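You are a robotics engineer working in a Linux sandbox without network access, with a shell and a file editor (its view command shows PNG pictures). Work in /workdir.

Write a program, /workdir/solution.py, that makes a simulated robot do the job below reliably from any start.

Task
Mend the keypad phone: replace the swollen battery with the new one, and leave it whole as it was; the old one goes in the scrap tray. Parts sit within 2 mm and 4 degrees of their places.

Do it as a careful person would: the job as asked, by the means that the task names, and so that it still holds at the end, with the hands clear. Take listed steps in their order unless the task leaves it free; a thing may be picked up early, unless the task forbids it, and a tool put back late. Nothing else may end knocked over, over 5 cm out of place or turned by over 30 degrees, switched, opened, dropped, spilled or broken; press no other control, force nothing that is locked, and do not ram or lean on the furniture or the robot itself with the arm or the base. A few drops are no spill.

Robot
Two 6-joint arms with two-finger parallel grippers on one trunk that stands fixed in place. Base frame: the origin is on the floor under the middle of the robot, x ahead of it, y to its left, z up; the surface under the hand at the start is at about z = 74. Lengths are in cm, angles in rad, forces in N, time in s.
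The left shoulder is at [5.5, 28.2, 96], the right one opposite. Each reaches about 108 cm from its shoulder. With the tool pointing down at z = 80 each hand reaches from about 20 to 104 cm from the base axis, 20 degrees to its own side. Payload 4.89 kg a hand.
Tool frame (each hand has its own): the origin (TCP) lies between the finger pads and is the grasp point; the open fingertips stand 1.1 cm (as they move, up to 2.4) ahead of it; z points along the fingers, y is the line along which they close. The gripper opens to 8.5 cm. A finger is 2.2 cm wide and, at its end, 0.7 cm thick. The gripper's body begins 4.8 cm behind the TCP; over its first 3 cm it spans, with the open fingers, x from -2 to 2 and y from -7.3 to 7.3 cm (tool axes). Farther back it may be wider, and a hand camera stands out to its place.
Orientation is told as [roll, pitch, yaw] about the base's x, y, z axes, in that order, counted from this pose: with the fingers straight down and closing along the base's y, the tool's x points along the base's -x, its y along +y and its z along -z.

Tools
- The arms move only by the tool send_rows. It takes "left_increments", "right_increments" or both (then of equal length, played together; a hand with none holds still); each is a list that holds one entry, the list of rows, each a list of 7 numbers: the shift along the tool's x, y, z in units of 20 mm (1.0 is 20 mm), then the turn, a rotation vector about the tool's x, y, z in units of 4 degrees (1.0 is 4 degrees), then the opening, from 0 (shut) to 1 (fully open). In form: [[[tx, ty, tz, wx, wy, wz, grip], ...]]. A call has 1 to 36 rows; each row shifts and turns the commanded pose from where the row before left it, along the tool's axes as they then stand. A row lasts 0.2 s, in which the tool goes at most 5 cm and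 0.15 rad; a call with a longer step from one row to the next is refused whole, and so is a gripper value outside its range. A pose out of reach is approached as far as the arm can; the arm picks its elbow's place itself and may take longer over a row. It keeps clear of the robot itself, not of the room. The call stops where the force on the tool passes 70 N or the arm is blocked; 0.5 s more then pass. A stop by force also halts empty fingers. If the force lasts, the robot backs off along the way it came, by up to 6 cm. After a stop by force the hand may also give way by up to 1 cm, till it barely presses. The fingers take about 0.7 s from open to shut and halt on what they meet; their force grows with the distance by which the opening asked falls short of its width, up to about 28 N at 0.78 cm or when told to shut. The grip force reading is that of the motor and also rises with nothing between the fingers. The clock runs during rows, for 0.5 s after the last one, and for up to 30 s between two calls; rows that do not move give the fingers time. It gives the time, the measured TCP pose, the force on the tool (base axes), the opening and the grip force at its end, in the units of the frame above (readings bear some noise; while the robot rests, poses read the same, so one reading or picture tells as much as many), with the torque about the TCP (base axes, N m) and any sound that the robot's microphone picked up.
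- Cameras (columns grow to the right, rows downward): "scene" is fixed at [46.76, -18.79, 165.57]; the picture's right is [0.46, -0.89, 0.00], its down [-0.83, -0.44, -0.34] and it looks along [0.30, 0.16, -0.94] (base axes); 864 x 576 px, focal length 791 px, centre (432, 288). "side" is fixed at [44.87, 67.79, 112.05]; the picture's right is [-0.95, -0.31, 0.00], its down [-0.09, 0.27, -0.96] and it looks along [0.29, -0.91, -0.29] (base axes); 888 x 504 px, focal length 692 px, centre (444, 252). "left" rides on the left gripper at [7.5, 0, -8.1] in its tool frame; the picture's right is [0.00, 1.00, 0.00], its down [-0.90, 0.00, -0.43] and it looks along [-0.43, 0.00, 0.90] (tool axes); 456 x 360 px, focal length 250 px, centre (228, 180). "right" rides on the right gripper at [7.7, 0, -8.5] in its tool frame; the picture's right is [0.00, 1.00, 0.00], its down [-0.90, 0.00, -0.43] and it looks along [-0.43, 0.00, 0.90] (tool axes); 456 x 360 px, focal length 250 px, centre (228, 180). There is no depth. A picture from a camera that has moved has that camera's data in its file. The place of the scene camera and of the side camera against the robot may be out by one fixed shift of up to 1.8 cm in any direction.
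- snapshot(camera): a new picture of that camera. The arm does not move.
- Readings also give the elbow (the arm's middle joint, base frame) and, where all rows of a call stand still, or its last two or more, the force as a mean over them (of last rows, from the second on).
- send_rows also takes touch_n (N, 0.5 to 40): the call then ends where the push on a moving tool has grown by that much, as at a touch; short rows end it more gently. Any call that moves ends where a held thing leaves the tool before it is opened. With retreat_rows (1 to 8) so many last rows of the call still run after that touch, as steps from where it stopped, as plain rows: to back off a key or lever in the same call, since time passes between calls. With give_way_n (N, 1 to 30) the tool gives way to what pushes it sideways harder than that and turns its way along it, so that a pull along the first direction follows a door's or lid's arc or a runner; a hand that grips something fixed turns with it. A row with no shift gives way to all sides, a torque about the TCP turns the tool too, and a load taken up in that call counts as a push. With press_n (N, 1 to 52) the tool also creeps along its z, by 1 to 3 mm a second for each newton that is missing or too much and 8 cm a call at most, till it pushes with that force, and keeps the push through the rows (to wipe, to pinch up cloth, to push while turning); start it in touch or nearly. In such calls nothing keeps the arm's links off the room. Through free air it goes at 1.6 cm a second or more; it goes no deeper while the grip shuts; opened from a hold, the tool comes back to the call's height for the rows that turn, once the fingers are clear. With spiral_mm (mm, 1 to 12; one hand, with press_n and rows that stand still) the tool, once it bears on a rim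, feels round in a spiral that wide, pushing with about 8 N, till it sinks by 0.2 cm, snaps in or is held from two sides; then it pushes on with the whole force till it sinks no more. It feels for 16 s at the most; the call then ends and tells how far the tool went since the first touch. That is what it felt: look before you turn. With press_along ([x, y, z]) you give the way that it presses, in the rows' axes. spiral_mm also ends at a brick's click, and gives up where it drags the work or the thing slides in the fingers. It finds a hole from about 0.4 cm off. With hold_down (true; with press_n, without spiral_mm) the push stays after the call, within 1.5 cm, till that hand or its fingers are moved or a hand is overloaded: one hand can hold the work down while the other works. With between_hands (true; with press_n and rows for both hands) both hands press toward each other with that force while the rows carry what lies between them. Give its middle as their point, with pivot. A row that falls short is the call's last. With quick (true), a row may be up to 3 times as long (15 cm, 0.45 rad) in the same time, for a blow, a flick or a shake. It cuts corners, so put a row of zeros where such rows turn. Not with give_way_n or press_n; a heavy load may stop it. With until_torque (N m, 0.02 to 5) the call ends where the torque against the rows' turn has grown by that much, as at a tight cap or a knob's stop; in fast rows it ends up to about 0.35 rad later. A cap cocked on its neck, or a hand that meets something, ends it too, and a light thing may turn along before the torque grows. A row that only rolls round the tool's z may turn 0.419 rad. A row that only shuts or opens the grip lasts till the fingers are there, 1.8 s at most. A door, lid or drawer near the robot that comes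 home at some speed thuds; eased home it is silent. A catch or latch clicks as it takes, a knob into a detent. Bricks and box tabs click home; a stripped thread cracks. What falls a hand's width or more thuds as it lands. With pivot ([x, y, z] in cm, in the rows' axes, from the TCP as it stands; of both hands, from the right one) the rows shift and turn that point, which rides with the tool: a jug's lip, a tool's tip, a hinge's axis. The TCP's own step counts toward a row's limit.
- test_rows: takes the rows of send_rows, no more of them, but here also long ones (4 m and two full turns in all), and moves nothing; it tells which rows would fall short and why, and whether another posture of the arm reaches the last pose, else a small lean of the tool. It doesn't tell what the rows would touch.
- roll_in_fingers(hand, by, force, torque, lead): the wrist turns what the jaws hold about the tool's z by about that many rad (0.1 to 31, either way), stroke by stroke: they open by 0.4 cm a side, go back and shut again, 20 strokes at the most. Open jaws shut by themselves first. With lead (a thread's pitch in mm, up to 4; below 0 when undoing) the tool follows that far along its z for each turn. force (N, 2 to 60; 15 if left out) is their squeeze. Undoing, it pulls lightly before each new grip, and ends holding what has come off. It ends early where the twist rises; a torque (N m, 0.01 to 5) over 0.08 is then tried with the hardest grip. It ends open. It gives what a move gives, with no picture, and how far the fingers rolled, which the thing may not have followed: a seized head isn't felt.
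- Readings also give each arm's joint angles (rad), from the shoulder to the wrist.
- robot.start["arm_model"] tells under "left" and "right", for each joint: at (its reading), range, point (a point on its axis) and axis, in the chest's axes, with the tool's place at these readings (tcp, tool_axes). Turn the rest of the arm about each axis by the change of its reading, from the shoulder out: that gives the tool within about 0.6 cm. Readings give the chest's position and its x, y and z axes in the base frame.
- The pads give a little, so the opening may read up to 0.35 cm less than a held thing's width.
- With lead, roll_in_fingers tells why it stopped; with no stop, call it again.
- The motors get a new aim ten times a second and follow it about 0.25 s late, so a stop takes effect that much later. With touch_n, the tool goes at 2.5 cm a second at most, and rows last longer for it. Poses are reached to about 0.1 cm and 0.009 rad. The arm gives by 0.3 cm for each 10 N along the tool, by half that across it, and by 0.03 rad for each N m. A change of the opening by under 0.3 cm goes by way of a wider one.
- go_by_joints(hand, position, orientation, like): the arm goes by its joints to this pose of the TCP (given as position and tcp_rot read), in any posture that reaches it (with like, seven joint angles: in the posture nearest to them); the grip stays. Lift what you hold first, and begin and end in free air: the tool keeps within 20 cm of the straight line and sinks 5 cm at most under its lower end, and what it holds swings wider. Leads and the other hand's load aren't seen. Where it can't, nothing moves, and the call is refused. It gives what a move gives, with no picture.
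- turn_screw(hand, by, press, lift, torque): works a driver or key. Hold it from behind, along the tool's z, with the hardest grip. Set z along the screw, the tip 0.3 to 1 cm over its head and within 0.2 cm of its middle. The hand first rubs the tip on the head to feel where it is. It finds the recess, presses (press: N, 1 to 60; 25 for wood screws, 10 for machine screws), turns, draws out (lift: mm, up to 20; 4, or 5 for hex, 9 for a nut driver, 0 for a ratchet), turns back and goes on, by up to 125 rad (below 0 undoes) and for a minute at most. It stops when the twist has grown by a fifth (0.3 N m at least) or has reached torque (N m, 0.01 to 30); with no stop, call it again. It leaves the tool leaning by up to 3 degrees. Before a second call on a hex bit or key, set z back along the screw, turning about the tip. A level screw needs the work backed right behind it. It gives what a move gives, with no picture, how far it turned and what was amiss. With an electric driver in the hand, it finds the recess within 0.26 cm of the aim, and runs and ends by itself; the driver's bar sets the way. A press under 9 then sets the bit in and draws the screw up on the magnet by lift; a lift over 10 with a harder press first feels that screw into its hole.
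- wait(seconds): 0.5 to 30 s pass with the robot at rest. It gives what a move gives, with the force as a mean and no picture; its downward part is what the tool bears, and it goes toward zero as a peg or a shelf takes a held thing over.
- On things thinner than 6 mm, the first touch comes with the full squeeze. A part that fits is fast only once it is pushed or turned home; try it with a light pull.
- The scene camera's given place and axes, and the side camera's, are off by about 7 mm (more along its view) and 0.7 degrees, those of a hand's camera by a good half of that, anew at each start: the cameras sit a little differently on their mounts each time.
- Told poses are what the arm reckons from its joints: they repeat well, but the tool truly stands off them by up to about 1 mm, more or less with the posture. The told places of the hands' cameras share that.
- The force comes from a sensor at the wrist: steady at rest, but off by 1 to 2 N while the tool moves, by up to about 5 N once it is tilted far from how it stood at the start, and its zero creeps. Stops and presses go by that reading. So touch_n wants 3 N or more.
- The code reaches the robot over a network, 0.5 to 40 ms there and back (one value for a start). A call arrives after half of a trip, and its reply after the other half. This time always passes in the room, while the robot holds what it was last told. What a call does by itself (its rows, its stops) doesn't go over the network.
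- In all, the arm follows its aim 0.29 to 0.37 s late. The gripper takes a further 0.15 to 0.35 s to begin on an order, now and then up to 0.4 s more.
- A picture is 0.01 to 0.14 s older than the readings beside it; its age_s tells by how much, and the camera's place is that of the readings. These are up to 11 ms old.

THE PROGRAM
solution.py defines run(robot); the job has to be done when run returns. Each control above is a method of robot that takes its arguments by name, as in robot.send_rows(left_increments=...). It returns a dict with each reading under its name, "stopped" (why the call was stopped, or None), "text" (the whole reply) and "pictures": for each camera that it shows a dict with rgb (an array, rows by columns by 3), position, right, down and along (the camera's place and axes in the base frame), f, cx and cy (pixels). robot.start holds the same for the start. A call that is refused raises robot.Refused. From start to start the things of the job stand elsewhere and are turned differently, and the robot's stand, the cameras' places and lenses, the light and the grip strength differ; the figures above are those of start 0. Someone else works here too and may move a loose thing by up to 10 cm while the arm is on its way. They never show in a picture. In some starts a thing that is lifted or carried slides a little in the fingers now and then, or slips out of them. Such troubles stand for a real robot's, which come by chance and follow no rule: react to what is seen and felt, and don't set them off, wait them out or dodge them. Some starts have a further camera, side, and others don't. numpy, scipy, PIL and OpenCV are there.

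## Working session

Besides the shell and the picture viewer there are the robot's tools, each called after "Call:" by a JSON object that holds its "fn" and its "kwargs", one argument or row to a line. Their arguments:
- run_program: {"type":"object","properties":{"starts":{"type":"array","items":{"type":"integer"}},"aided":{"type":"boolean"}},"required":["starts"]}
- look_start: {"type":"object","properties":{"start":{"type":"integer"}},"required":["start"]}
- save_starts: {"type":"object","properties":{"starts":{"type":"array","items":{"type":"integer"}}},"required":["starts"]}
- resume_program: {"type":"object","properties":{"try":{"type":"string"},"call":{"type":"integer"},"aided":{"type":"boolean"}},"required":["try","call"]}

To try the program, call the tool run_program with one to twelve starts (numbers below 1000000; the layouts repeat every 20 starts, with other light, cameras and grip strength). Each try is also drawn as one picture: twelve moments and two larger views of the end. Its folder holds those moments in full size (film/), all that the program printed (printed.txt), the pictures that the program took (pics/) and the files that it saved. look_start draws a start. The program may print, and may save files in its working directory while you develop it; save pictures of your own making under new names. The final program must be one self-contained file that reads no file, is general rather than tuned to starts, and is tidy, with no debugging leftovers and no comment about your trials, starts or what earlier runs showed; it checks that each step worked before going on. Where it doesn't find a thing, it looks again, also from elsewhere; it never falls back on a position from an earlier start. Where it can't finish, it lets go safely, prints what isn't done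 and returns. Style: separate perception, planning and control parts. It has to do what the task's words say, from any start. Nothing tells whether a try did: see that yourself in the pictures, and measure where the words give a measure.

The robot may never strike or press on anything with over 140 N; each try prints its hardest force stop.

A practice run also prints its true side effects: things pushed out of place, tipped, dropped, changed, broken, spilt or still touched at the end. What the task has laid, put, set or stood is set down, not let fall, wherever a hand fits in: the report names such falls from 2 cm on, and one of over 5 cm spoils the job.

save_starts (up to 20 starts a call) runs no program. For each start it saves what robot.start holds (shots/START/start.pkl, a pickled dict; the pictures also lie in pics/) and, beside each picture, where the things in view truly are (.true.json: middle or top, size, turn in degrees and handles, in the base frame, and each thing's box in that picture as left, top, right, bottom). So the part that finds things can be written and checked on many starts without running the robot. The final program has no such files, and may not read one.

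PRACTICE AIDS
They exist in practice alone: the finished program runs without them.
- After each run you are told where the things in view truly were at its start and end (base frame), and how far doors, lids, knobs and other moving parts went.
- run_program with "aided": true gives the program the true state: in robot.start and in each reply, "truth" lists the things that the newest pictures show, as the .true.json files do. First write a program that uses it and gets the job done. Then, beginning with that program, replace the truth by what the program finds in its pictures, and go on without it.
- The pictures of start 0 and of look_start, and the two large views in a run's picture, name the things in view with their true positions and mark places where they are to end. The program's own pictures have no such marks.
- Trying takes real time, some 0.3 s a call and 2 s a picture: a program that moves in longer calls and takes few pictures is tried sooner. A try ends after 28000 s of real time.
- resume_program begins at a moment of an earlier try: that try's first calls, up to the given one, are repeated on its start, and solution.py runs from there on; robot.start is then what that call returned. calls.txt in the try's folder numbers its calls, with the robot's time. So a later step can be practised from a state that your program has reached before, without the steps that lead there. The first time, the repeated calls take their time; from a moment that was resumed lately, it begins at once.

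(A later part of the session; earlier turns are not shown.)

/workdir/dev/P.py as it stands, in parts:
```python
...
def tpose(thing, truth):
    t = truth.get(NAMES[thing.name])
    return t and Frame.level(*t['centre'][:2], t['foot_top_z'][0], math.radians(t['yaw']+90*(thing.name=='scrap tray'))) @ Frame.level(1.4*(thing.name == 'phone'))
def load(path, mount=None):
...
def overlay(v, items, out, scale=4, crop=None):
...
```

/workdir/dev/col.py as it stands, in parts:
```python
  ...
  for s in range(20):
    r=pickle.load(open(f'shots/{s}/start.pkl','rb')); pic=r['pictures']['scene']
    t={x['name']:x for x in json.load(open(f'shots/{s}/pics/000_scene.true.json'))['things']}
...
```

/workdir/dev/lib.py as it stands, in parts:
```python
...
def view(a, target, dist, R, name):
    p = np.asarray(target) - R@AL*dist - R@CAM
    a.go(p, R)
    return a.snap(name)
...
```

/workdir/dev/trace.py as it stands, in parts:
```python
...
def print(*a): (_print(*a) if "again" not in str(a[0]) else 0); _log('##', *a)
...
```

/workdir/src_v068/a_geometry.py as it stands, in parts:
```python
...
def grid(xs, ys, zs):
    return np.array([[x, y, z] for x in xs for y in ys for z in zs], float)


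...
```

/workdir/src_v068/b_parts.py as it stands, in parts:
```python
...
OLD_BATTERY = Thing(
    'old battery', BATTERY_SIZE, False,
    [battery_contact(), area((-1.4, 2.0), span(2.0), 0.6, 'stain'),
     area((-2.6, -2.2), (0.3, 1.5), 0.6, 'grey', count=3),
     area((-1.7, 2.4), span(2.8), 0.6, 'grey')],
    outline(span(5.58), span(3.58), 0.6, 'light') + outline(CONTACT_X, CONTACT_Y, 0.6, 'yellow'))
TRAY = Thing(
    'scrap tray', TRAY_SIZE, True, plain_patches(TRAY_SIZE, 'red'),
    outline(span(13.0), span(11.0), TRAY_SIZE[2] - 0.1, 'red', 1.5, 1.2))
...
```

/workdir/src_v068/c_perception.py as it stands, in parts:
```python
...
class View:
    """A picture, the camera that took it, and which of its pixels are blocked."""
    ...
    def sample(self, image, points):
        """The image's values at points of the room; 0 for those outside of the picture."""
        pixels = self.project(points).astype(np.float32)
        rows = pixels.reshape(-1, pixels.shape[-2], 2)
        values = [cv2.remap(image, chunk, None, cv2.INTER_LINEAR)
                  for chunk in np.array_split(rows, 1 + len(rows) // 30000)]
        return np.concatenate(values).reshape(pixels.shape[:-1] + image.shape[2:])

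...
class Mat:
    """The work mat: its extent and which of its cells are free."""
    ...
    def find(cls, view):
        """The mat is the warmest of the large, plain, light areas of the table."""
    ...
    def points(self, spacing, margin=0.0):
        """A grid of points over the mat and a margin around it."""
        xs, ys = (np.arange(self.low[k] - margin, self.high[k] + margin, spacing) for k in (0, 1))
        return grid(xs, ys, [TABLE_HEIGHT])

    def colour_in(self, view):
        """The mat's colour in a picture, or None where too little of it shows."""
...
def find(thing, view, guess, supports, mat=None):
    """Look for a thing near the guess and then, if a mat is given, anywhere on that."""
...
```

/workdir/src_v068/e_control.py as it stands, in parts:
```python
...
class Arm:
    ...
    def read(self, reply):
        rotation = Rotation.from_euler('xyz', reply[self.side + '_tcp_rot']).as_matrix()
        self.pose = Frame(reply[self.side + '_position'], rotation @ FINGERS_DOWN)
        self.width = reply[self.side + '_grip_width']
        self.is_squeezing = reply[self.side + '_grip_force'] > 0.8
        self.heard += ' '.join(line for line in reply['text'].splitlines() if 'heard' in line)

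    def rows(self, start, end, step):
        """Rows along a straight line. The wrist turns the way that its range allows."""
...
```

```bash
cd /workdir && sed -n 330,640p src/f_job.py
```

```text
        if CLOSED_PHONE.name not in self.poses:
            self.search(CLOSED_PHONE)
        spot = self.free_place(COVER)
        target = hand_pose(spot.position + fingertip_reach(5.0) * UP, spot.yaw + math.pi)
        self.hand.travel(target.at_height(self.table + LOOK_HEIGHT), 5.0)
        height = self.hand.feel_down(target, 1.0)
        if height is not None and abs(height) < 0.6:
            self.table += height
            self.poses = {name: pose.shifted(height * UP) for name, pose in self.poses.items()}
        return True

    def calibrate(self, model=CLOSED_PHONE):
        """Work out how the camera sits on the hand from several views of the phone."""
        phone = self.inspect(model).levelled(self.table)
        views = [self.view]
        for pose in calibration_viewpoints(phone, self.table):
            self.go(pose)
            views.append(self.look())
        error = fit_mount_error(model, views, phone)
        if error is None:
            raise Setback('the views of the phone do not agree')
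        self.hand.mount_error = error
        return True

    def lay_out(self, part):
        """Lay the held part flat on a free place near the phone."""
        self.lower(self.free_place(part, (COVER, SEAL, NEW_BATTERY, TRAY)))
        self.release()

    def fetch(self, part):
        """Have the left hand bring a part that lies beyond the reach of the right one."""
        self.swap_hands()
        try:
            if not self.hand.mount_error.any():
                self.calibrate(OPEN_PHONE)
            self.inspect(part)
            self.pick(part)
            self.lay_out(part)
        finally:
            self.swap_hands()

    def take_cover_off(self):
        if COVER.name in self.fast:
            self.poses[COVER.name] = self.inspect(CLOSED_PHONE) @ IN_PHONE
        else:
            cover = self.inspect(COVER)
            if cover.distance(self.free_place(COVER)) < 1.5 and abs(cover.z - self.table) < 0.3 and cover.tilt < 0.05:
                return True
        self.pick(COVER)
        self.poses.setdefault(SEAL.name, self.poses[OPEN_PHONE.name] @ IN_PHONE)
        place = self.free_place(COVER)
        if self.lower(place) > 0.4:
            self.mat.free &= outside_by(COVER, place, Mat.CELLS) > 0
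        self.release()
        return False

    def pick(self, part):
        """Take a part that has just been inspected, wherever it lies."""
        if part is COVER and sits_in(self.poses[part.name], self.poses[OPEN_PHONE.name] @ IN_PHONE, 0.5):
            self.pull_out(COVER, [(1.5, 0.15)])
            self.send_helper_aside()
        else:
            self.take(part)

    def pull_out(self, part, pull):
        """Hold the phone down by its head, and pull a part out of its clips.

        The pull is a list of heights to go through, each with its row length.
        """
        model = CLOSED_PHONE if part is COVER else OPEN_PHONE
        phone = self.poses[model.name]
        self.choose(part, self.grasps(part, is_filled=True)[:1])
        self.go(viewpoint(part, phone @ Frame.level(1.0), self.table))
        hold = hold_down_pose(phone, self.mat)
        self.helper.travel(hold @ Frame.level(z=-10.0), SHUT_OPENING)
        self.helper.move((hold.shifted(0.7 * UP), STEADY))
        now = self.see(model, self.look(), anywhere=False)
        if now is None or now.distance(phone) > 0.3:
            raise Setback('the phone has been moved')
        if self.helper.feel_down(hold, 0.7, 0.7) is None:
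            raise Setback("the left hand missed the phone's head")
        self.helper.bear_down(21.5)
        self.poses[part.name] = now.levelled(self.table) @ IN_PHONE
        self.hand.listen()
        try:
            self.shut_on(part, self.grasps(part, is_filled=True)[0])
            legs = [(self.hand.aim.shifted(rise * UP), step) for rise, step in pull]
            self.check_hold(self.hand.move(*legs))
        finally:
            if 'pop' in self.hand.heard:
                self.fast.discard(part.name)
        if part.name in self.fast:
            raise Setback(f'the {part.name} did not come out of its clips')

    def inspect_seal(self, *others):
        """Inspect the seal and some other things, in one picture if they all show there."""
        self.inspect(SEAL)
        unseen = [thing for thing in others if self.see(thing, self.view) is None]
        if unseen:
            for thing in (*unseen, SEAL):
                self.inspect(thing)
        return [self.poses[thing.name] for thing in (SEAL, *others)]

    def loosen_seal(self):
        """Pull the seal out of its clips and leave it lying there."""
        seal, phone = self.inspect_seal(OPEN_PHONE)
        if SEAL.name in self.fast or sits_in(seal, phone @ IN_PHONE, 0.5):
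            self.pull_out(SEAL, [(0.8, 0.2), (0.1, SLOW)])
            self.release()
            self.send_helper_aside()
        return True

    def free_battery(self, battery):
        """Get the seal off a battery, which comes along with it in any firm grip."""
        if battery.name in self.poses and self.is_bare(battery):
            return True
        seal, phone, cover = self.inspect_seal(OPEN_PHONE, COVER)
        self.poses[battery.name] = seal
        if lies_across(seal, phone) and not self.seal_is_empty:
            self.lift_seal_off(seal, phone, cover)
            return False
        if sits_in(seal, phone @ IN_PHONE, 0.5):
            self.poses[SEAL.name] = along_sight(SEAL, self.view, seal, phone.z + BAY_FLOOR + BAY_RIM / 2)
        self.take(SEAL, is_filled=True)
        self.seal_is_empty = self.holds_empty_seal()
        if self.seal_is_empty:
            self.lower(cover @ ACROSS_COVER)
        else:
            del self.poses[battery.name]
            self.lay_seal_across(phone)
        self.release()
        return False

    def is_bare(self, battery):
        if self.seal_is_empty:
            self.inspect(battery)
        else:
            self.go(viewpoint(battery, self.poses[battery.name], self.table))
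            if self.see(battery, self.look()) is None:
                return False
        seal = self.see(SEAL, self.view)
        return seal is None or gap_between(SEAL, seal, battery, self.poses[battery.name]) > 1.3

    def lay_seal_across(self, phone):
        """The filled seal creeps out of the fingers as it hangs, so it goes low and briefly."""
        start, target = self.hand.aim, self.over(phone @ ACROSS_PHONE)
        if start.distance(target) < 3.0:
            legs = [(start.at_height(max(start.z + 0.1, target.z) + 0.55), SLOW)]
        else:
            clear = self.carry_height()
            legs = [(start.at_height(clear), 1.0), (target.at_height(clear), 3.0)]
        self.check_hold(self.hand.move(*legs, (target.shifted(0.35 * UP), 1.0), (target, SLOW), rest=1))

    def lift_seal_off(self, seal, phone, cover):
        """Take the seal so lightly by its ends that the battery stays, and lay it on the cover.

        The fingers reach down past the phone's sides, so that it cannot slip off their tips.
        """
        grip = LIGHT_SEAL_GRIP
        reach = fingertip_reach(grip.shut_to)
        start = phone @ hand_pose([phone.inverse()(seal.position)[0], 0.0, ACROSS_PHONE.z], math.pi)
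        end = cover @ hand_pose(ACROSS_COVER.position, math.pi)
        start, end = (pose.shifted((reach + grip.tip_height) * UP) for pose in (start, end))
        grasp = self.choose(SEAL, [Grasp(grip, grip.shut_to, start)])
        self.hand.travel(start.at_height(self.table + LOOK_HEIGHT), grip.opening)
        if not self.hand.move((start, SLOW), touch_n=TOUCH):
            self.missed.append(grasp)
            raise Setback('a finger met something beside the phone')
        self.hand.set_opening(grip.shut_to)
        clear = self.table + TRAY_SIZE[2] + 0.2 + reach
        legs = [(start.at_height(clear), 1.2), (end.at_height(clear), FAST), (end.shifted(1.1 * UP), STEADY)]
        if not self.hand.move(*legs):
            # The robot halts when the grip slackens, which it does as the battery stays behind.
            self.hand.move(*legs)
        self.hand.feel_down(self.hand.aim.at_height(end.z), 0.0, 0.2)
        self.hand.set_opening(grip.opening)
        self.poses[SEAL.name] = self.hand.aim.at_height(end.z) @ start.inverse() @ seal
        self.hand.move((self.hand.aim.at_height(self.table + LOOK_HEIGHT), STEADY))

    def scrap_old_battery(self):
        battery = self.inspect(OLD_BATTERY)
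        if battery.z < self.table + 0.8:
            self.mask(OLD_BATTERY)
            tray = self.see(TRAY, self.view)
            if tray and outside_by(TRAY, tray, battery(body_corners(OLD_BATTERY))).max() < 0:
                return True
        self.take(OLD_BATTERY)

        def in_tray(tray):
            places = [tray @ Frame.level(z=TRAY_FLOOR, yaw=k * math.pi / 2) for k in range(4)]
            return min(places, key=lambda place: abs(heading_of(self.over(place))))

        self.lower(in_tray(self.peek(TRAY, in_tray, 2.0)))
        self.release()
        return False

    def fit(self, part):
        """Put a part into the phone, or make sure of it if it lies there."""
        pose = self.inspect(part)
        if self.lies_in_place(part):
            if part.name in self.fast:
                return True
            if self.press_home(part):
                self.fast.add(part.name)
                return False
            pose = self.inspect(part)
        self.fast.discard(part.name)
        if overreach('right', pose.position) > 0:
            self.fetch(part)
            return False
        self.pick(part)
        if part is SEAL and not self.holds_empty_seal():
            self.release()
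            self.uncover_new_battery()
        elif self.held.is_square:
            self.insert(part)
            return False
        else:
            self.lay_out(part)
        if part is SEAL:
            self.pursue(lambda: self.fit(NEW_BATTERY))
        return False

    def uncover_new_battery(self):
        """The seal has caught the new battery; they are parted like the old one and the seal."""
        del self.poses[NEW_BATTERY.name]
        self.seal_is_empty = False
        self.pursue(self.loosen_seal)
        self.pursue(lambda: self.free_battery(NEW_BATTERY))

    def lies_in_place(self, part):
        """Whether a part that has just been inspected lies where it belongs in the phone."""
        pose, is_fast = self.poses[part.name], part.name in self.fast
        if abs(pose.z - self.table - BAY_FLOOR) > 0.5 or pose.distance(self.poses[OPEN_PHONE.name]) > 11.0:
            return False
        model = CLOSED_PHONE if part is COVER else OPEN_PHONE
        if part is not COVER:
            self.mask(part)
        phone = self.see(model, self.view) or (self.inspect(model) if is_fast else None)
        slack = 0.2 if part is NEW_BATTERY else 0.8 if is_fast else 0.35
        return phone is not None and sits_in(pose, phone @ IN_PHONE, slack)

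    def insert(self, part):
        """Lower the held part into the phone, trying around the aim if it lands on a rim."""
        for dx, dy in ((0, 0), (0, 0), (0.08, 0), (0, 0.08), (0, -0.08), (-0.08, 0)):
            phone = self.peek(OPEN_PHONE, lambda pose: pose @ IN_PHONE, 4.3)
            self.hand.listen()
            height = self.lower(phone @ IN_PHONE @ Frame.level(dx, dy), 1.3 if part is COVER else 0.9)
            if part is SEAL:
                break
            if 'snap' in self.hand.heard or (part is NEW_BATTERY and -0.1 < height < 0.17):
                self.fast.add(part.name)
                break
        self.release()

    def press_home(self, part):
        """Press a part down with one fingertip; True if it snaps in or lies at its depth."""
        top = self.poses[OPEN_PHONE.name] @ IN_PHONE @ Frame.level(z=part.size[2])
        target = press_pose(top, self.poses.get(TRAY.name))
        self.hand.travel(target.at_height(self.table + LOOK_HEIGHT), PRESS_OPENING)
        self.hand.listen()
        height = self.hand.feel_down(target, 0.5, 0.6)
        home = 'snap' in self.hand.heard or (height is not None and height < 0.06)
        self.hand.move((self.hand.aim.at_height(self.table + LOOK_HEIGHT), 1.0))
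        return home

    def pursue(self, step):
        for _ in range(ROUNDS):
            try:
                if step():
                    return
            except Setback as setback:
                print(f'Trying again: {setback}.')
                self.let_go()
        raise Unfinished('it failed too often')

    def withdraw(self):
        self.let_go()
        self.hand.travel(self.hand.aim.at_height(max(self.hand.aim.z, self.table + 15.0)))
        self.hand.stand_aside()


def run(robot):
    repair = Repair(robot)
    steps = repair.steps()
    for number, (name, step) in enumerate(steps):
        try:
            repair.pursue(step)
        except (Unfinished, Setback, robot.Refused) as trouble:
            print(f'Stopped at {name}: {trouble}.')
            print('Not done: ' + '; '.join(name for name, _ in steps[number:]) + '.')
            break
    else:
        print('The phone has its new battery and is closed; the old one is in the scrap tray.')
    try:
        repair.withdraw()
    except (Setback, robot.Refused) as trouble:
        print(f'The hands could not be withdrawn all the way: {trouble}.')
```

```bash
cd /workdir && cat dev/trace.py dev/ob.py dev/P.py dev/ed.py dev/build.sh dev/lg.sh dev/sm.py
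```

```text
# ---------------- development tracing (not part of the solution) ----------------
import pickle, time as _time, traceback
np.set_printoptions(precision=2, suppress=True, linewidth=200)
_print = print
def _log(*a):
    with open('log.txt', 'a') as f: _print(*a, file=f)
def print(*a): (_print(*a) if "again" not in str(a[0]) else 0); _log('##', *a)
_NAMES = {'phone':'keypad phone','back cover':'yellow back cover','seal':'battery seal','new battery':'new battery','old battery':'swollen battery','scrap tray':'scrap tray'}
class _Proxy:
    def __init__(s, robot): s.r = robot; s.start = robot.start; s.Refused = robot.Refused; s.n = 0; s.truth = {}; s.clock = 0; s.last = robot.start
    def _t(s, r):
        t = r.get('truth')
        if isinstance(t, dict): t = t.get('things', t)
        if t: s.truth = {x['name']: x for x in t}
    def send_rows(s, **k):
        r = s.r.send_rows(**k); s.n += 1; s._t(r); s.last = r
        side = 'left' if 'left_increments' in k else 'right'
        extra = [e for e in r['text'].split('chest axes')[-1].split('\n')[1:] if 'truth' not in e]
        o = ','.join(x for x in k if 'incr' not in x)
        _log(f"   {s.n} [{r['clock']:.1f}] {side[0]} n={len(k[side+'_increments'][0])} {o} p={np.array(r[side+'_position'])} F={np.array(r[side+'_force'])} w={r[side+'_grip_width']} gf={r[side+'_grip_force']}", ' | '.join(e.replace("the force on the tool changed by as much as was asked; the commanded pose now lies on the row's line, as far along as the tool got",'TOUCH').replace('(right hand): ','').replace('(left hand): ','')[:200] for e in extra))
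        return r
    def snapshot(s, camera):
        r = s.r.snapshot(camera=camera); s.n += 1; s._t(r)
        _log(f'   {s.n} snap {camera}')
        J = _JOB[0]
        pickle.dump(dict(pic=r['pictures'][camera], truth=s.truth, hand=(J.hand.pose.position, J.hand.pose.axes), width=J.hand.width, mount=J.hand.mount_error, table=J.table,
                         held=J.held and (J.held.thing.name, J.held.in_hand.position, J.held.in_hand.axes), mat=J.mat and (J.mat.low, J.mat.high),
                         poses={k: (v.position, v.axes) for k, v in J.poses.items()}), open(f's{s.n:03d}.pkl', 'wb'))
        return r
_JOB = []
_find = find; _find_held = find_held
def _report(thing, p, what):
    t = _JOB[0].robot.truth.get(_NAMES[thing.name]); e = ''
    if p is not None:
        e = f'{p.position} yaw {math.degrees(p.yaw):.1f} tilt {math.degrees(p.tilt):.1f}'
        if t:
            T = Frame.level(*t['centre'][:2], t['foot_top_z'][0], math.radians(t['yaw'])) @ Frame.level(1.4*(thing.name == 'phone'))
            e += f"  ERR {T.inverse()(p.position)} {wrap(math.degrees(p.yaw-T.yaw), 90 if thing is TRAY else 360):+.1f} true tilt {t.get('tilt')}"
    elif t: e = f"None (true {t['centre']} {t['yaw']} t{t.get('tilt')})"
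    _log(f'      {what} {thing.name}: {e or None} q={_Q}')
    return p
def find(thing, *a):
    _Q.clear(); return _report(thing, _find(thing, *a), 'find')
def find_held(thing, view, guess):
    _Q.clear(); p = _find_held(thing, view, guess)
    return _report(thing, p, 'held' + ('' if p is None else str(guess.inverse()(p.position))))
_Q = []
_fit_edges = fit_edges
def fit_edges(*a):
    f = _fit_edges(*a); _Q.append(round(float(f.quality), 2)); return f
_fme = fit_mount_error
def fit_mount_error(*a):
    _Q.clear(); e = _fme(*a); _log('      CAL', _Q, e is not None and np.round(e*[1,1,1,57.3,57.3,57.3], 3)); return e
_init = Repair.__init__
def _new_init(self, robot):
    _JOB[:] = [self]; _init(self, robot)
Repair.__init__ = _new_init
def _logged(cls, name):
    f = getattr(cls, name)
    def g(self, *a, **k):
        _log(f'{name}', *[x.name for x in a if isinstance(x, Thing)])
        r = f(self, *a, **k)
        if name in ('lower', 'press_home', 'survey'): _log(f'   -> {name}', r, f'table {self.table:.2f}' if name == 'survey' else '')
        return r
    setattr(cls, name, g)
for _n in ('survey','calibrate','take_cover_off','pull_out','loosen_seal','free_battery','uncover_new_battery','lift_seal_off','lay_seal_across','scrap_old_battery','fit','insert','press_home','take','slide','lower','search','let_go','fetch','lay_out'): _logged(Repair, _n)
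_run = run
def run(robot):
    try: _run(_Proxy(robot))
    except Exception: traceback.print_exc(); print(traceback.format_exc()); _log(traceback.format_exc())
# offline evaluation of old-battery perception
import re, os
exec(open('/workdir/dev/P.py').read())
exec(open('/workdir/src/e_control.py').read()); exec(open('/workdir/src/f_job.py').read())
def cases(name, pattern):
    for log in sorted(glob.glob(f'/workdir/runs/{pattern}/log.txt')):
        n=None; done=set()
        for l in open(log):
            m=re.match(r'\s+(\d+) snap',l)
            if m: n=int(m.group(1))
            if f'find {name}' in l and n not in done:
                done.add(n); yield f'{os.path.dirname(log)}/s{n:03d}.pkl'
def bench(d):
    w=Workbench.__new__(Workbench); w.poses=d['P']; w.table=d['table']; w.mat=d.get('M'); return w
def evaluate(thing, patterns, verbose=True):
    out=[]
    for pat in patterns:
        for f in cases(thing.name, pat):
            if not os.path.exists(f): continue
            v,d=load(f); t=d['truth'].get(NAMES[thing.name])
            if not t: continue
            w=bench(d); t0=time.time(); p=w.see(thing,v)
            tt=t.get('tilt') or 0
            if p is None: out.append((f,tt,None)); continue
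            c=p(np.array([0,0,0.3]))
            out.append((f,tt,(np.linalg.norm(c[:2]-t['centre'][:2]), c[2]-t['centre'][2], wrap(math.degrees(p.yaw)-t['yaw'],360), math.degrees(p.tilt)-tt, d['H'].z)))
    return out
def summary(out):
    for lo,hi in ((0,3),(3,90)):
        o=[x for x in out if lo<=x[1]<hi]; e=np.array([x[2] for x in o if x[2]])
        print(f'tilt {lo}-{hi}: n={len(o)} none={len(o)-len(e)} bad={np.sum((e[:,0]>0.5)|(abs(e[:,2])>10)|(abs(e[:,1])>0.7))} med',np.median(abs(e[:,:4]),0),'p90',np.percentile(abs(e[:,:4]),90,axis=0))
def show(out):
    for f,tt,e in out:
        if e is None or e[0]>0.4 or abs(e[2])>6 or abs(e[1])>0.5 or abs(e[3])>6: print(f[14:],tt,e and np.round(e,2))
if __name__=='__main__':
    out=evaluate(OLD_BATTERY,['06[0-6]_*']); summary(out); show(out)
import pickle, glob, sys, json, time
for _f in ('a_geometry','b_parts','c_perception','d_planning'): exec(open(f'/workdir/src/{_f}.py').read())
np.set_printoptions(precision=3, suppress=True, linewidth=200)
NAMES = {'phone':'keypad phone','back cover':'yellow back cover','seal':'battery seal','new battery':'new battery','old battery':'swollen battery','scrap tray':'scrap tray'}
def tpose(thing, truth):
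    t = truth.get(NAMES[thing.name])
    return t and Frame.level(*t['centre'][:2], t['foot_top_z'][0], math.radians(t['yaw']+90*(thing.name=='scrap tray'))) @ Frame.level(1.4*(thing.name == 'phone'))
def load(path, mount=None):
    d = pickle.load(open(path,'rb')); v = View(d['pic'], d['mount'] if mount is None else mount)
    hand = Frame(*d['hand'])
    for h in finger_hulls(d['width']): v.block(hand(h))
    if d['mat']:
        m = Mat.__new__(Mat); m.low, m.high = d['mat']; c = m.colour_in(v); d['M'] = m
        if c is not None: v.balance(c)
    d['P'] = {k: Frame(*p) for k, p in d['poses'].items()}; d['H'] = hand
    return v, d
def overlay(v, items, out, scale=4, crop=None):
    im = cv2.resize(np.uint8(v.rgb*(0.6+0.4*v.clear[...,None]))[...,::-1], None, fx=scale, fy=scale, interpolation=cv2.INTER_CUBIC)
    allp = []
    for thing, pose in items:
        p = (v.project(pose(np.vstack(edge_points(thing, v, pose)[:2])))+0.5)*scale-0.5; allp.append(p)
        for q in p: cv2.circle(im, tuple(np.round(q).astype(int)), 1, (0,255,0), -1)
    if crop is not None:
        a = np.vstack(allp); lo = np.maximum(0, a.min(0)-crop*scale).astype(int); hi = (a.max(0)+crop*scale).astype(int)
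        im = im[lo[1]:hi[1], lo[0]:hi[0]]
    if out: cv2.imwrite(out, im)
    return im
def sub(path, old, new, count=1):
    path = '/workdir/src/'+path if '/' not in path else path
    s = open(path).read(); assert old in s, 'NOT FOUND: '+old[:80]; open(path,'w').write(s.replace(old, new, count))
def between(path, start, end, new):
    path = '/workdir/src/'+path if '/' not in path else path
    s = open(path).read(); a = s.index(start); b = s.index(end, a) if end else len(s); open(path,'w').write(s[:a]+new+s[b:])
B, C, D, E, F = 'b_parts.py', 'c_perception.py', 'd_planning.py', 'e_control.py', 'f_job.py'
#!/bin/bash
cd /workdir
if [ "$1" = final ]; then cat src/*.py > solution.py; else cat src/*.py dev/trace.py > solution.py; fi
python3 -c "exec(open('/workdir/solution.py').read())" && wc -l solution.py
#!/bin/bash
# compact view of a log: lg.sh run from_call to_call
awk -v a=$2 -v b=$3 '{ if ($1 ~ /^[0-9]+$/) n=$1; if (n>=a && n<=b) print }' /workdir/runs/$1/log.txt | grep -v "snap right" | sed -E 's/ +/ /g; s/stopped in row/stop/; s/true tilt/tt/; s/\[ /[/g; s/ \]/]/g' | cut -c1-175
import sys, re, glob
# one line per run: steps, touch heights, sounds, stops, setbacks
for pat in sys.argv[1:]:
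  for d in sorted(glob.glob(f'/workdir/runs/{pat}*'), key=lambda s:int(s.split('start')[-1])):
    out=[]; n=0
    short={'take_cover_off':'COV','loosen_seal':'LOO','free_battery':'FREE','uncover_new':'UNCOVER','lay_seal_across':'across','lift_seal_off':'liftoff','scrap_old_battery':'SCRAP','fit new battery':'NB','fit seal':'SE','fit back cover':'BC','press_home':'press','fetch':'fetch','lay_out':'layout','search':'search','slide':'slide'}
    for l in open(d+'/log.txt'):
        m=re.match(r'\s+(\d+) ',l)
        if m: n=int(m.group(1))
        for k,v in short.items():
            if l.startswith(k): out.append(v)
        if '-> lower' in l: out.append('%.2f'%float(l.split()[2]))
        if 'heard' in l: out.append('<'+l.split('heard')[1].strip(': \n').split(' |')[0]+'>')
        if 'left the tool' in l: out.append(f'!left@{n}')
        if 'stopped in' in l and 'TOUCH' not in l and 'left the tool' not in l: out.append(f'!STOP@{n}')
        if 'side effect' in l: out.append(l)
        if l.startswith('##') and 'has its new' not in l and 'slipped' not in l: out.append(f'[@{n} '+l[3:].strip().replace('Trying again: ','').replace('the ','').replace(' from fingers.','').replace('fingers ','').replace('battery','b')+']')
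    print(d.split('/')[-1], ' '.join(out))
```

```bash
cd /workdir && dev/lg.sh 072_start32 58 75 && cat > dev/t1.py <<'EOF'
exec(open('/workdir/dev/ob.py').read().split("if __name__")[0])
ims=[]
for n in (66,68,70):
    v,d=load(f'runs/072_start32/s{n:03d}.pkl')
    T=tpose(OLD_BATTERY,d['truth'])
    print(n, d['truth'].get('swollen battery'))
    if T is None: continue
    for p in OLD_BATTERY.patches:
        pts=T(p.layers[0]); 
        print(p.colour, v.sample(v.colours[p.colour],pts).mean(), v.sample(v.image,pts).mean(0), v.sample(v.clear,pts).mean())
    im=overlay(v,[(OLD_BATTERY,T)],None,4,25)
    ims.append(cv2.resize(im,(500,500)))
cv2.imwrite('/tmp/a.png',np.hstack(ims))
EOF
python3 dev/t1.py
```

```text
 58 [110.5] r n=13 p=[72.26 -9.57 81.] F=[0. 0.3 -0.1] w=7.52 gf=0.1 
 59 [113.7] r n=13 touch_n p=[72.26 -9.63 76.12] F=[-0.1 0.2 0.2] w=7.52 gf=0.0 
 60 [115.0] r n=1 p=[72.26 -9.63 76.13] F=[0.2 0.2 0.3] w=6.28 gf=0.5 
 61 [117.1] r n=7 p=[69.99 -23.05 77.15] F=[0. 0.4 -0.1] w=6.24 gf=0.1 
 62 [118.7] r n=5 touch_n p=[69.98 -23.04 76.06] F=[-0.1 0.1 0.3] w=6.24 gf=0.6 
 63 [120.0] r n=1 p=[69.98 -23.04 76.06] F=[-0.2 0.1 0.5] w=7.56 gf=0.0 
 64 [121.2] r n=3 p=[70. -23.03 80.97] F=[0. 0. 0.2] w=7.56 gf=0.1 
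free_battery old battery
 65 [122.9] r n=5 p=[71.94 -9.42 81.05] F=[0.1 0.2 0.1] w=8.53 gf=0.1 
 find old battery: [70.55 -20.21 74.3] yaw -9.9 tilt 19.8 ERR [-0.71 10.79 -0.9] -177.9 tt 0 q=[0.0, 0.0, 0.0, 0.68, 0.0, 0.0, 0.75, 0.0, 0.75, 0.17, 0.87]
 find seal: None q=[]
scrap_old_battery
 67 [124.7] r n=4 p=[70.58 -20.23 81.04] F=[0.4 0.5 0.] w=8.53 gf=0.0 
 find old battery: None (true [72.1, -9.5, 75.5] 168.0 t0) q=[0.1, 0.0, 0.0, 0.0, 0.0, 0.0, 0.0, 0.0, 0.0, 0.0, 0.0, 0.0, 0.0, 0.0, 0.0, 0.0, 0.0, 0.0, 0.0, 0.0, 0.0]
search old battery
 69 [128.2] r n=11 p=[70.22 -20.21 94.] F=[0.1 0.6 0.] w=8.53 gf=0.0 
 find old battery: None (true [72.1, -9.5, 75.5] 168.0 t0) q=[0.39, 0.13, 0.12, 0.15, 0.13, 0.27, 0.16, 0.15, 0.15, 0.16, 0.27, 0.33, 0.33, 0.33, 0.33, 0.33, 0.37, 0.18, 0.0, 
 71 [130.3] r n=2 p=[70.23 -20.21 93.99] F=[0.2 0.7 0.] w=8.53 gf=0.1 
 find old battery: None (true [72.1, -9.5, 75.5] 168.0 t0) q=[0.38, 0.0, 0.0, 0.0, 0.0, 0.0, 0.0, 0.0, 0.0, 0.0, 0.0, 0.0, 0.0, 0.0, 0.0, 0.33, 0.0, 0.2, 0.0, 0.0, 0.4]
 73 [133.8] r n=11 p=[70.23 -20.2 93.99] F=[-0.2 0.3 -0.1] w=8.53 gf=0.1 
 find old battery: None (true [72.1, -9.5, 75.5] 168.0 t0) q=[0.34, 0.4, 0.4, 0.4, 0.4, 0.46, 0.44, 0.45, 0.45, 0.45, 0.33, 0.51, 0.54, 0.43, 0.41, 0.48, 0.63, 0.63, 0.0, 0.44
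 75 [137.3] r n=11 p=[52.96 2.98 94.05] F=[0.1 0.1 -0.3] w=8.53 gf=0.1 
66 {'name': 'swollen battery', 'centre': [72.1, -9.5, 75.5], 'size': [5.6, 3.6, 0.6], 'yaw': 168.0, 'tilt': 0, 'foot_top_z': [75.2, 75.8]}
yellow 0.0 [1.141 1.24  0.391] 1.0
stain 0.0 [0.651 0.788 0.768] 1.0
grey 1.0 [0.935 1.179 1.244] 1.0
grey 1.0 [0.684 0.835 0.834] 1.0
68 {'name': 'swollen battery', 'centre': [72.1, -9.5, 75.5], 'size': [5.6, 3.6, 0.6], 'yaw': 168.0, 'tilt': 0, 'foot_top_z': [75.2, 75.8]}
yellow 0.0062595424 [1.339 1.467 0.609] 1.0
stain 0.0 [0.906 1.082 1.045] 1.0
grey 1.0 [1.057 1.315 1.393] 1.0
grey 1.0 [0.944 1.134 1.124] 1.0
70 {'name': 'swollen battery', 'centre': [72.1, -9.5, 75.5], 'size': [5.6, 3.6, 0.6], 'yaw': 168.0, 'tilt': 0, 'foot_top_z': [75.2, 75.8]}
yellow 0.0 [1.285 1.408 0.605] 1.0
stain 0.0 [0.88  1.057 1.045] 1.0
grey 1.0 [1.019 1.274 1.359] 1.0
grey 1.0 [0.902 1.093 1.101] 1.0
```

```bash
cd /workdir && cat > dev/t2.py <<'EOF'
exec(open('/workdir/dev/ob.py').read().split("if __name__")[0])
for d_ in sorted(glob.glob('runs/072_start*'))+sorted(glob.glob('runs/06[56]_start*')):
    fs=sorted(glob.glob(d_+'/s*.pkl')); rows=[]; none=0
    for f in fs[2:]:
        v,d=load(f)
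        if 'M' not in d: continue
        pts=d['M'].points(0.5,-1.0)
        col=v.sample(v.rgb,pts)[v.sample(v.clear,pts)>0.99]
        if len(col)<100: continue
        c=d['M'].colour_in(v); none+= c is None
        m=np.median(col,axis=0)
        rows.append([*m, np.ptp(m)/m.max(), np.mean(np.ptp(col,axis=1)<0.15*col.max(axis=1))])
    r=np.array(rows); print(d_, np.median(r,0), 'max ptp %.2f'%r[:,3].max(), 'min share %.2f'%r[:,4].min(), 'none',none,'of',len(r))
EOF
python3 dev/t2.py
```

```text
runs/072_start30 [144.125 139.73  130.438   0.091   0.729] max ptp 0.36 min share 0.52 none 0 of 25
runs/072_start31 [187.027 178.37  168.397   0.107   0.855] max ptp 0.46 min share 0.37 none 0 of 50
runs/072_start32 [129.987 148.24  158.546   0.217   0.013] max ptp 0.27 min share 0.00 none 28 of 28
runs/072_start33 [144.201 133.457 123.713   0.158   0.801] max ptp 0.42 min share 0.46 none 0 of 25
runs/072_start34 [138.957 136.969 128.895   0.078   0.647] max ptp 0.31 min share 0.48 none 0 of 25
runs/072_start35 [163.617 163.609 160.406   0.062   0.643] max ptp 0.37 min share 0.39 none 0 of 33
runs/072_start36 [150.822 144.756 129.652   0.124   0.808] max ptp 0.42 min share 0.42 none 0 of 31
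runs/072_start37 [125.363 118.986 109.651   0.108   0.77 ] max ptp 0.45 min share 0.41 none 0 of 28
runs/072_start38 [118.973 128.229 126.153   0.073   0.678] max ptp 0.29 min share 0.51 none 0 of 39
runs/072_start39 [163.738 148.293 133.924   0.182   0.776] max ptp 0.44 min share 0.47 none 0 of 27
numpy/_core/fromnumeric.py:3860: RuntimeWarning: Mean of empty slice.
  return _methods._mean(a, axis=axis, dtype=dtype,
numpy/_core/_methods.py:144: RuntimeWarning: invalid value encountered in scalar divide
  ret = ret.dtype.type(ret / rcount)
Traceback (most recent call last):
  File "/workdir/dev/t2.py", line 13, in <module>
    r=np.array(rows); print(d_, np.median(r,0), 'max ptp %.2f'%r[:,3].max(), 'min share %.2f'%r[:,4].min(), 'none',none,'of',len(r))
                                                               ~^^^^^
IndexError: too many indices for array: array is 1-dimensional, but 2 were indexed
```

Call:
{"fn": "save_starts", "kwargs": {
  "starts": [5000,5001,5002,5003,5004,5005,5006,5007,5008,5009,5010,5011,5012,5013,5014,5015,5016,5017,5018,5019]
}}

```text
shots/5000: start.pkl, pics/000_scene.true.json, pics/000_right.true.json, pics/000_left.true.json, pics/000_side.true.json
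shots/5001: start.pkl, pics/000_scene.true.json, pics/000_right.true.json, pics/000_left.true.json, pics/000_side.true.json
shots/5002: start.pkl, pics/000_scene.true.json, pics/000_right.true.json, pics/000_left.true.json, pics/000_side.true.json
shots/5003: start.pkl, pics/000_scene.true.json, pics/000_right.true.json, pics/000_left.true.json, pics/000_side.true.json
shots/5004: start.pkl, pics/000_scene.true.json, pics/000_right.true.json, pics/000_left.true.json, pics/000_side.true.json
shots/5005: start.pkl, pics/000_scene.true.json, pics/000_right.true.json, pics/000_left.true.json, pics/000_side.true.json
shots/5006: start.pkl, pics/000_scene.true.json, pics/000_right.true.json, pics/000_left.true.json, pics/000_side.true.json
shots/5007: start.pkl, pics/000_scene.true.json, pics/000_right.true.json, pics/000_left.true.json, pics/000_side.true.json
shots/5008: start.pkl, pics/000_scene.true.json, pics/000_right.true.json, pics/000_left.true.json, pics/000_side.true.json
shots/5009: start.pkl, pics/000_scene.true.json, pics/000_right.true.json, pics/000_left.true.json, pics/000_side.true.json
shots/5010: start.pkl, pics/000_scene.true.json, pics/000_right.true.json, pics/000_left.true.json, pics/000_side.true.json
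shots/5011: start.pkl, pics/000_scene.true.json, pics/000_right.true.json, pics/000_left.true.json, pics/000_side.true.json
shots/5012: start.pkl, pics/000_scene.true.json, pics/000_right.true.json, pics/000_left.true.json, pics/000_side.true.json
shots/5013: start.pkl, pics/000_scene.true.json, pics/000_right.true.json, pics/000_left.true.json, pics/000_side.true.json
shots/5014: start.pkl, pics/000_scene.true.json, pics/000_right.true.json, pics/000_left.true.json, pics/000_side.true.json
shots/5015: start.pkl, pics/000_scene.true.json, pics/000_right.true.json, pics/000_left.true.json, pics/000_side.true.json
shots/5016: start.pkl, pics/000_scene.true.json, pics/000_right.true.json, pics/000_left.true.json, pics/000_side.true.json
shots/5017: start.pkl, pics/000_scene.true.json, pics/000_right.true.json, pics/000_left.true.json, pics/000_side.true.json
shots/5018: start.pkl, pics/000_scene.true.json, pics/000_right.true.json, pics/000_left.true.json, pics/000_side.true.json
shots/5019: start.pkl, pics/000_scene.true.json, pics/000_right.true.json, pics/000_left.true.json, pics/000_side.true.json
```

Call:
{"fn": "save_starts", "kwargs": {
  "starts": [5020,5021,5022,5023,5024,5025,5026,5027,5028,5029,5030,5031,5032,5033,5034,5035,5036,5037,5038,5039]
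}}

```text
shots/5020: start.pkl, pics/000_scene.true.json, pics/000_right.true.json, pics/000_left.true.json, pics/000_side.true.json
shots/5021: start.pkl, pics/000_scene.true.json, pics/000_right.true.json, pics/000_left.true.json, pics/000_side.true.json
shots/5022: start.pkl, pics/000_scene.true.json, pics/000_right.true.json, pics/000_left.true.json, pics/000_side.true.json
shots/5023: start.pkl, pics/000_scene.true.json, pics/000_right.true.json, pics/000_left.true.json, pics/000_side.true.json
shots/5024: start.pkl, pics/000_scene.true.json, pics/000_right.true.json, pics/000_left.true.json, pics/000_side.true.json
shots/5025: start.pkl, pics/000_scene.true.json, pics/000_right.true.json, pics/000_left.true.json, pics/000_side.true.json
shots/5026: start.pkl, pics/000_scene.true.json, pics/000_right.true.json, pics/000_left.true.json, pics/000_side.true.json
shots/5027: start.pkl, pics/000_scene.true.json, pics/000_right.true.json, pics/000_left.true.json, pics/000_side.true.json
shots/5028: start.pkl, pics/000_scene.true.json, pics/000_right.true.json, pics/000_left.true.json, pics/000_side.true.json
shots/5029: start.pkl, pics/000_scene.true.json, pics/000_right.true.json, pics/000_left.true.json, pics/000_side.true.json
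shots/5030: start.pkl, pics/000_scene.true.json, pics/000_right.true.json, pics/000_left.true.json, pics/000_side.true.json
shots/5031: start.pkl, pics/000_scene.true.json, pics/000_right.true.json, pics/000_left.true.json, pics/000_side.true.json
shots/5032: start.pkl, pics/000_scene.true.json, pics/000_right.true.json, pics/000_left.true.json, pics/000_side.true.json
shots/5033: start.pkl, pics/000_scene.true.json, pics/000_right.true.json, pics/000_left.true.json, pics/000_side.true.json
shots/5034: start.pkl, pics/000_scene.true.json, pics/000_right.true.json, pics/000_left.true.json, pics/000_side.true.json
shots/5035: start.pkl, pics/000_scene.true.json, pics/000_right.true.json, pics/000_left.true.json, pics/000_side.true.json
shots/5036: start.pkl, pics/000_scene.true.json, pics/000_right.true.json, pics/000_left.true.json, pics/000_side.true.json
shots/5037: start.pkl, pics/000_scene.true.json, pics/000_right.true.json, pics/000_left.true.json, pics/000_side.true.json
shots/5038: start.pkl, pics/000_scene.true.json, pics/000_right.true.json, pics/000_left.true.json, pics/000_side.true.json
shots/5039: start.pkl, pics/000_scene.true.json, pics/000_right.true.json, pics/000_left.true.json, pics/000_side.true.json
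```

Call:
{"fn": "save_starts", "kwargs": {
  "starts": [5040,5041,5042,5043,5044,5045,5046,5047,5048,5049,5050,5051,5052,5053,5054,5055,5056,5057,5058,5059]
}}

```text
shots/5040: start.pkl, pics/000_scene.true.json, pics/000_right.true.json, pics/000_left.true.json, pics/000_side.true.json
shots/5041: start.pkl, pics/000_scene.true.json, pics/000_right.true.json, pics/000_left.true.json, pics/000_side.true.json
shots/5042: start.pkl, pics/000_scene.true.json, pics/000_right.true.json, pics/000_left.true.json, pics/000_side.true.json
shots/5043: start.pkl, pics/000_scene.true.json, pics/000_right.true.json, pics/000_left.true.json, pics/000_side.true.json
shots/5044: start.pkl, pics/000_scene.true.json, pics/000_right.true.json, pics/000_left.true.json, pics/000_side.true.json
shots/5045: start.pkl, pics/000_scene.true.json, pics/000_right.true.json, pics/000_left.true.json, pics/000_side.true.json
shots/5046: start.pkl, pics/000_scene.true.json, pics/000_right.true.json, pics/000_left.true.json, pics/000_side.true.json
shots/5047: start.pkl, pics/000_scene.true.json, pics/000_right.true.json, pics/000_left.true.json, pics/000_side.true.json
shots/5048: start.pkl, pics/000_scene.true.json, pics/000_right.true.json, pics/000_left.true.json, pics/000_side.true.json
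shots/5049: start.pkl, pics/000_scene.true.json, pics/000_right.true.json, pics/000_left.true.json, pics/000_side.true.json
shots/5050: start.pkl, pics/000_scene.true.json, pics/000_right.true.json, pics/000_left.true.json, pics/000_side.true.json
shots/5051: start.pkl, pics/000_scene.true.json, pics/000_right.true.json, pics/000_left.true.json, pics/000_side.true.json
shots/5052: start.pkl, pics/000_scene.true.json, pics/000_right.true.json, pics/000_left.true.json, pics/000_side.true.json
shots/5053: start.pkl, pics/000_scene.true.json, pics/000_right.true.json, pics/000_left.true.json, pics/000_side.true.json
shots/5054: start.pkl, pics/000_scene.true.json, pics/000_right.true.json, pics/000_left.true.json, pics/000_side.true.json
shots/5055: start.pkl, pics/000_scene.true.json, pics/000_right.true.json, pics/000_left.true.json, pics/000_side.true.json
shots/5056: start.pkl, pics/000_scene.true.json, pics/000_right.true.json, pics/000_left.true.json, pics/000_side.true.json
shots/5057: start.pkl, pics/000_scene.true.json, pics/000_right.true.json, pics/000_left.true.json, pics/000_side.true.json
shots/5058: start.pkl, pics/000_scene.true.json, pics/000_right.true.json, pics/000_left.true.json, pics/000_side.true.json
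shots/5059: start.pkl, pics/000_scene.true.json, pics/000_right.true.json, pics/000_left.true.json, pics/000_side.true.json
```

```bash
cd /workdir && ls shots | tr '\n' ' ' && cat > dev/t3.py <<'EOF'
exec(open('/workdir/dev/ob.py').read().split("if __name__")[0])
rows=[]; ims=[]
for s in sorted(map(int,os.listdir('shots'))):
    st=pickle.load(open(f'shots/{s}/start.pkl','rb'))
    v=View(st['pictures']['scene']); m=Mat.find(v)
    if m is None: print(s,'NO MAT'); ims.append(cv2.resize(st['pictures']['scene']['rgb'],(432,288))); continue
    out=[]
    for cam in ('scene','right','left'):
        v=View(st['pictures'][cam]); pts=Mat.CELLS[m.free]
        ok=v.sample(v.clear,pts)>0.99
        if ok.sum()<200: out+= [np.nan]*3; continue
        c=np.median(v.sample(v.rgb,pts)[ok],axis=0)
        out+=[c.max(), np.log(c[0]/c[2]), np.ptp(c)/c.max()]
    rows.append([s,m.free.sum()*m.CELL**2,*m.low[:2],*m.high[:2],*out])
r=np.array(rows); np.set_printoptions(precision=2)
print(np.nanmin(r,0)); print(np.nanmedian(r,0)); print(np.nanmax(r,0))
for row in r:
    if abs(row[7])>0.25 or row[11]>0.17 or row[14]>0.17 or row[1]<700 or row[1]>1500: print(row)
if ims: cv2.imwrite('/tmp/a.png',np.hstack(ims)[...,::-1])
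EOF
python3 dev/t3.py
```

```text
0 1 10 11 12 13 14 15 16 17 18 19 2 3 4 5 5000 5001 5002 5003 5004 5005 5006 5007 5008 5009 5010 5011 5012 5013 5014 5015 5016 5017 5018 5019 5020 5021 5022 5023 5024 5025 5026 5027 5028 5029 5030 5031 5032 5033 5034 5035 5036 5037 5038 5039 5040 5041 5042 5043 5044 5045 5046 5047 5048 5049 5050 5051 5052 5053 5054 5055 5056 5057 5058 5059 6 7 8 9 [  0.   868.06  36.5  -36.75  70.75  10.25 130.72  -0.21   0.01 124.69  -0.13   0.01 134.    -0.15   0.01]
[5019.5  1126.78   48.62  -26.5    83.12   20.62  169.77   -0.01    0.05  164.38   -0.      0.05  167.41   -0.01    0.05]
[5059.   1205.88   55.5   -11.75   90.25   33.75  218.07    0.1     0.19  227.74    0.18    0.17  219.56    0.14    0.14]
```

```bash
cd /workdir && cat > dev/t4.py <<'EOF'
exec(open('/workdir/dev/ob.py').read().split("if __name__")[0])
def new_colour(self, view):
    points = self.points(0.5, -1.0)
    colours = view.sample(view.rgb, points)[view.sample(view.clear, points) > 0.99]
    def pale(colours, limit): return np.ptp(colours, axis=1) < limit * colours.max(axis=1)
    colours = colours[pale(colours, 0.3)]
    if len(colours) < 100: return None
    colours = colours[pale(colours / np.median(colours, axis=0), 0.15)]
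    brightness = colours.sum(axis=1)
    return np.median(colours[brightness >= np.percentile(brightness, 40)], axis=0)
tr=[]
for d_ in sorted(glob.glob('runs/072_start*'))+sorted(glob.glob('runs/068_start*'))+sorted(glob.glob('runs/067_start*')):
    fs=sorted(glob.glob(d_+'/s*.pkl')); rows=[]; news=[]
    for f in fs[2:]:
        v,d=load(f)
        if 'M' not in d: continue
        c=d['M'].colour_in(v); n=new_colour(d['M'],v)
        if n is not None: news.append(n/n.mean())
        if c is not None and n is not None: rows.append(np.abs(n/c-1).max())
        T=tpose(TRAY,d['truth'])
        if T is not None and n is not None:
            p=T(grid(np.linspace(-3,3,5),np.linspace(-3,3,5),[0.4]))
            if v.sample(v.clear,p).min()>0.99: tr.append(np.median(v.sample(v.rgb,p),0)/n)
    if news: print(d_, 'n',len(news),'of',len(fs)-2,'max diff %.3f'%max(rows+[0]), 'tint spread', np.abs(np.array(news)-np.median(news,0)).max(0))
tr=np.array(tr); print(np.percentile(tr/tr[:,:1],[0,5,50,95,100],axis=0))
EOF
python3 dev/t4.py
```

```text
runs/072_start30 n 25 of 25 max diff 0.012 tint spread [0.009 0.002 0.011]
runs/072_start31 n 50 of 50 max diff 0.023 tint spread [0.121 0.023 0.102]
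runs/072_start32 n 28 of 28 max diff 0.000 tint spread [0.005 0.003 0.004]
runs/072_start33 n 25 of 25 max diff 0.027 tint spread [0.007 0.003 0.009]
runs/072_start34 n 25 of 25 max diff 0.024 tint spread [0.008 0.006 0.013]
runs/072_start35 n 33 of 33 max diff 0.036 tint spread [0.014 0.003 0.017]
runs/072_start36 n 31 of 31 max diff 0.047 tint spread [0.035 0.003 0.039]
runs/072_start37 n 28 of 28 max diff 0.071 tint spread [0.023 0.004 0.022]
runs/072_start38 n 39 of 39 max diff 0.027 tint spread [0.013 0.005 0.015]
runs/072_start39 n 27 of 27 max diff 0.040 tint spread [0.016 0.003 0.018]
runs/068_start14 n 40 of 40 max diff 0.025 tint spread [0.005 0.003 0.006]
runs/068_start16 n 66 of 66 max diff 0.073 tint spread [0.037 0.021 0.036]
runs/068_start5 n 101 of 103 max diff 0.056 tint spread [0.023 0.006 0.023]
runs/068_start7 n 43 of 43 max diff 0.020 tint spread [0.031 0.005 0.029]
runs/067_start10 n 38 of 38 max diff 0.050 tint spread [0.009 0.002 0.009]
runs/067_start14 n 153 of 153 max diff 0.020 tint spread [0.005 0.006 0.007]
runs/067_start3 n 37 of 37 max diff 0.018 tint spread [0.012 0.002 0.014]
runs/067_start7 n 93 of 93 max diff 0.036 tint spread [0.031 0.005 0.029]
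[[1.    0.361 0.364]
 [1.    0.373 0.373]
 [1.    0.538 0.552]
 [1.    0.66  0.678]
 [1.    0.697 0.726]]
```

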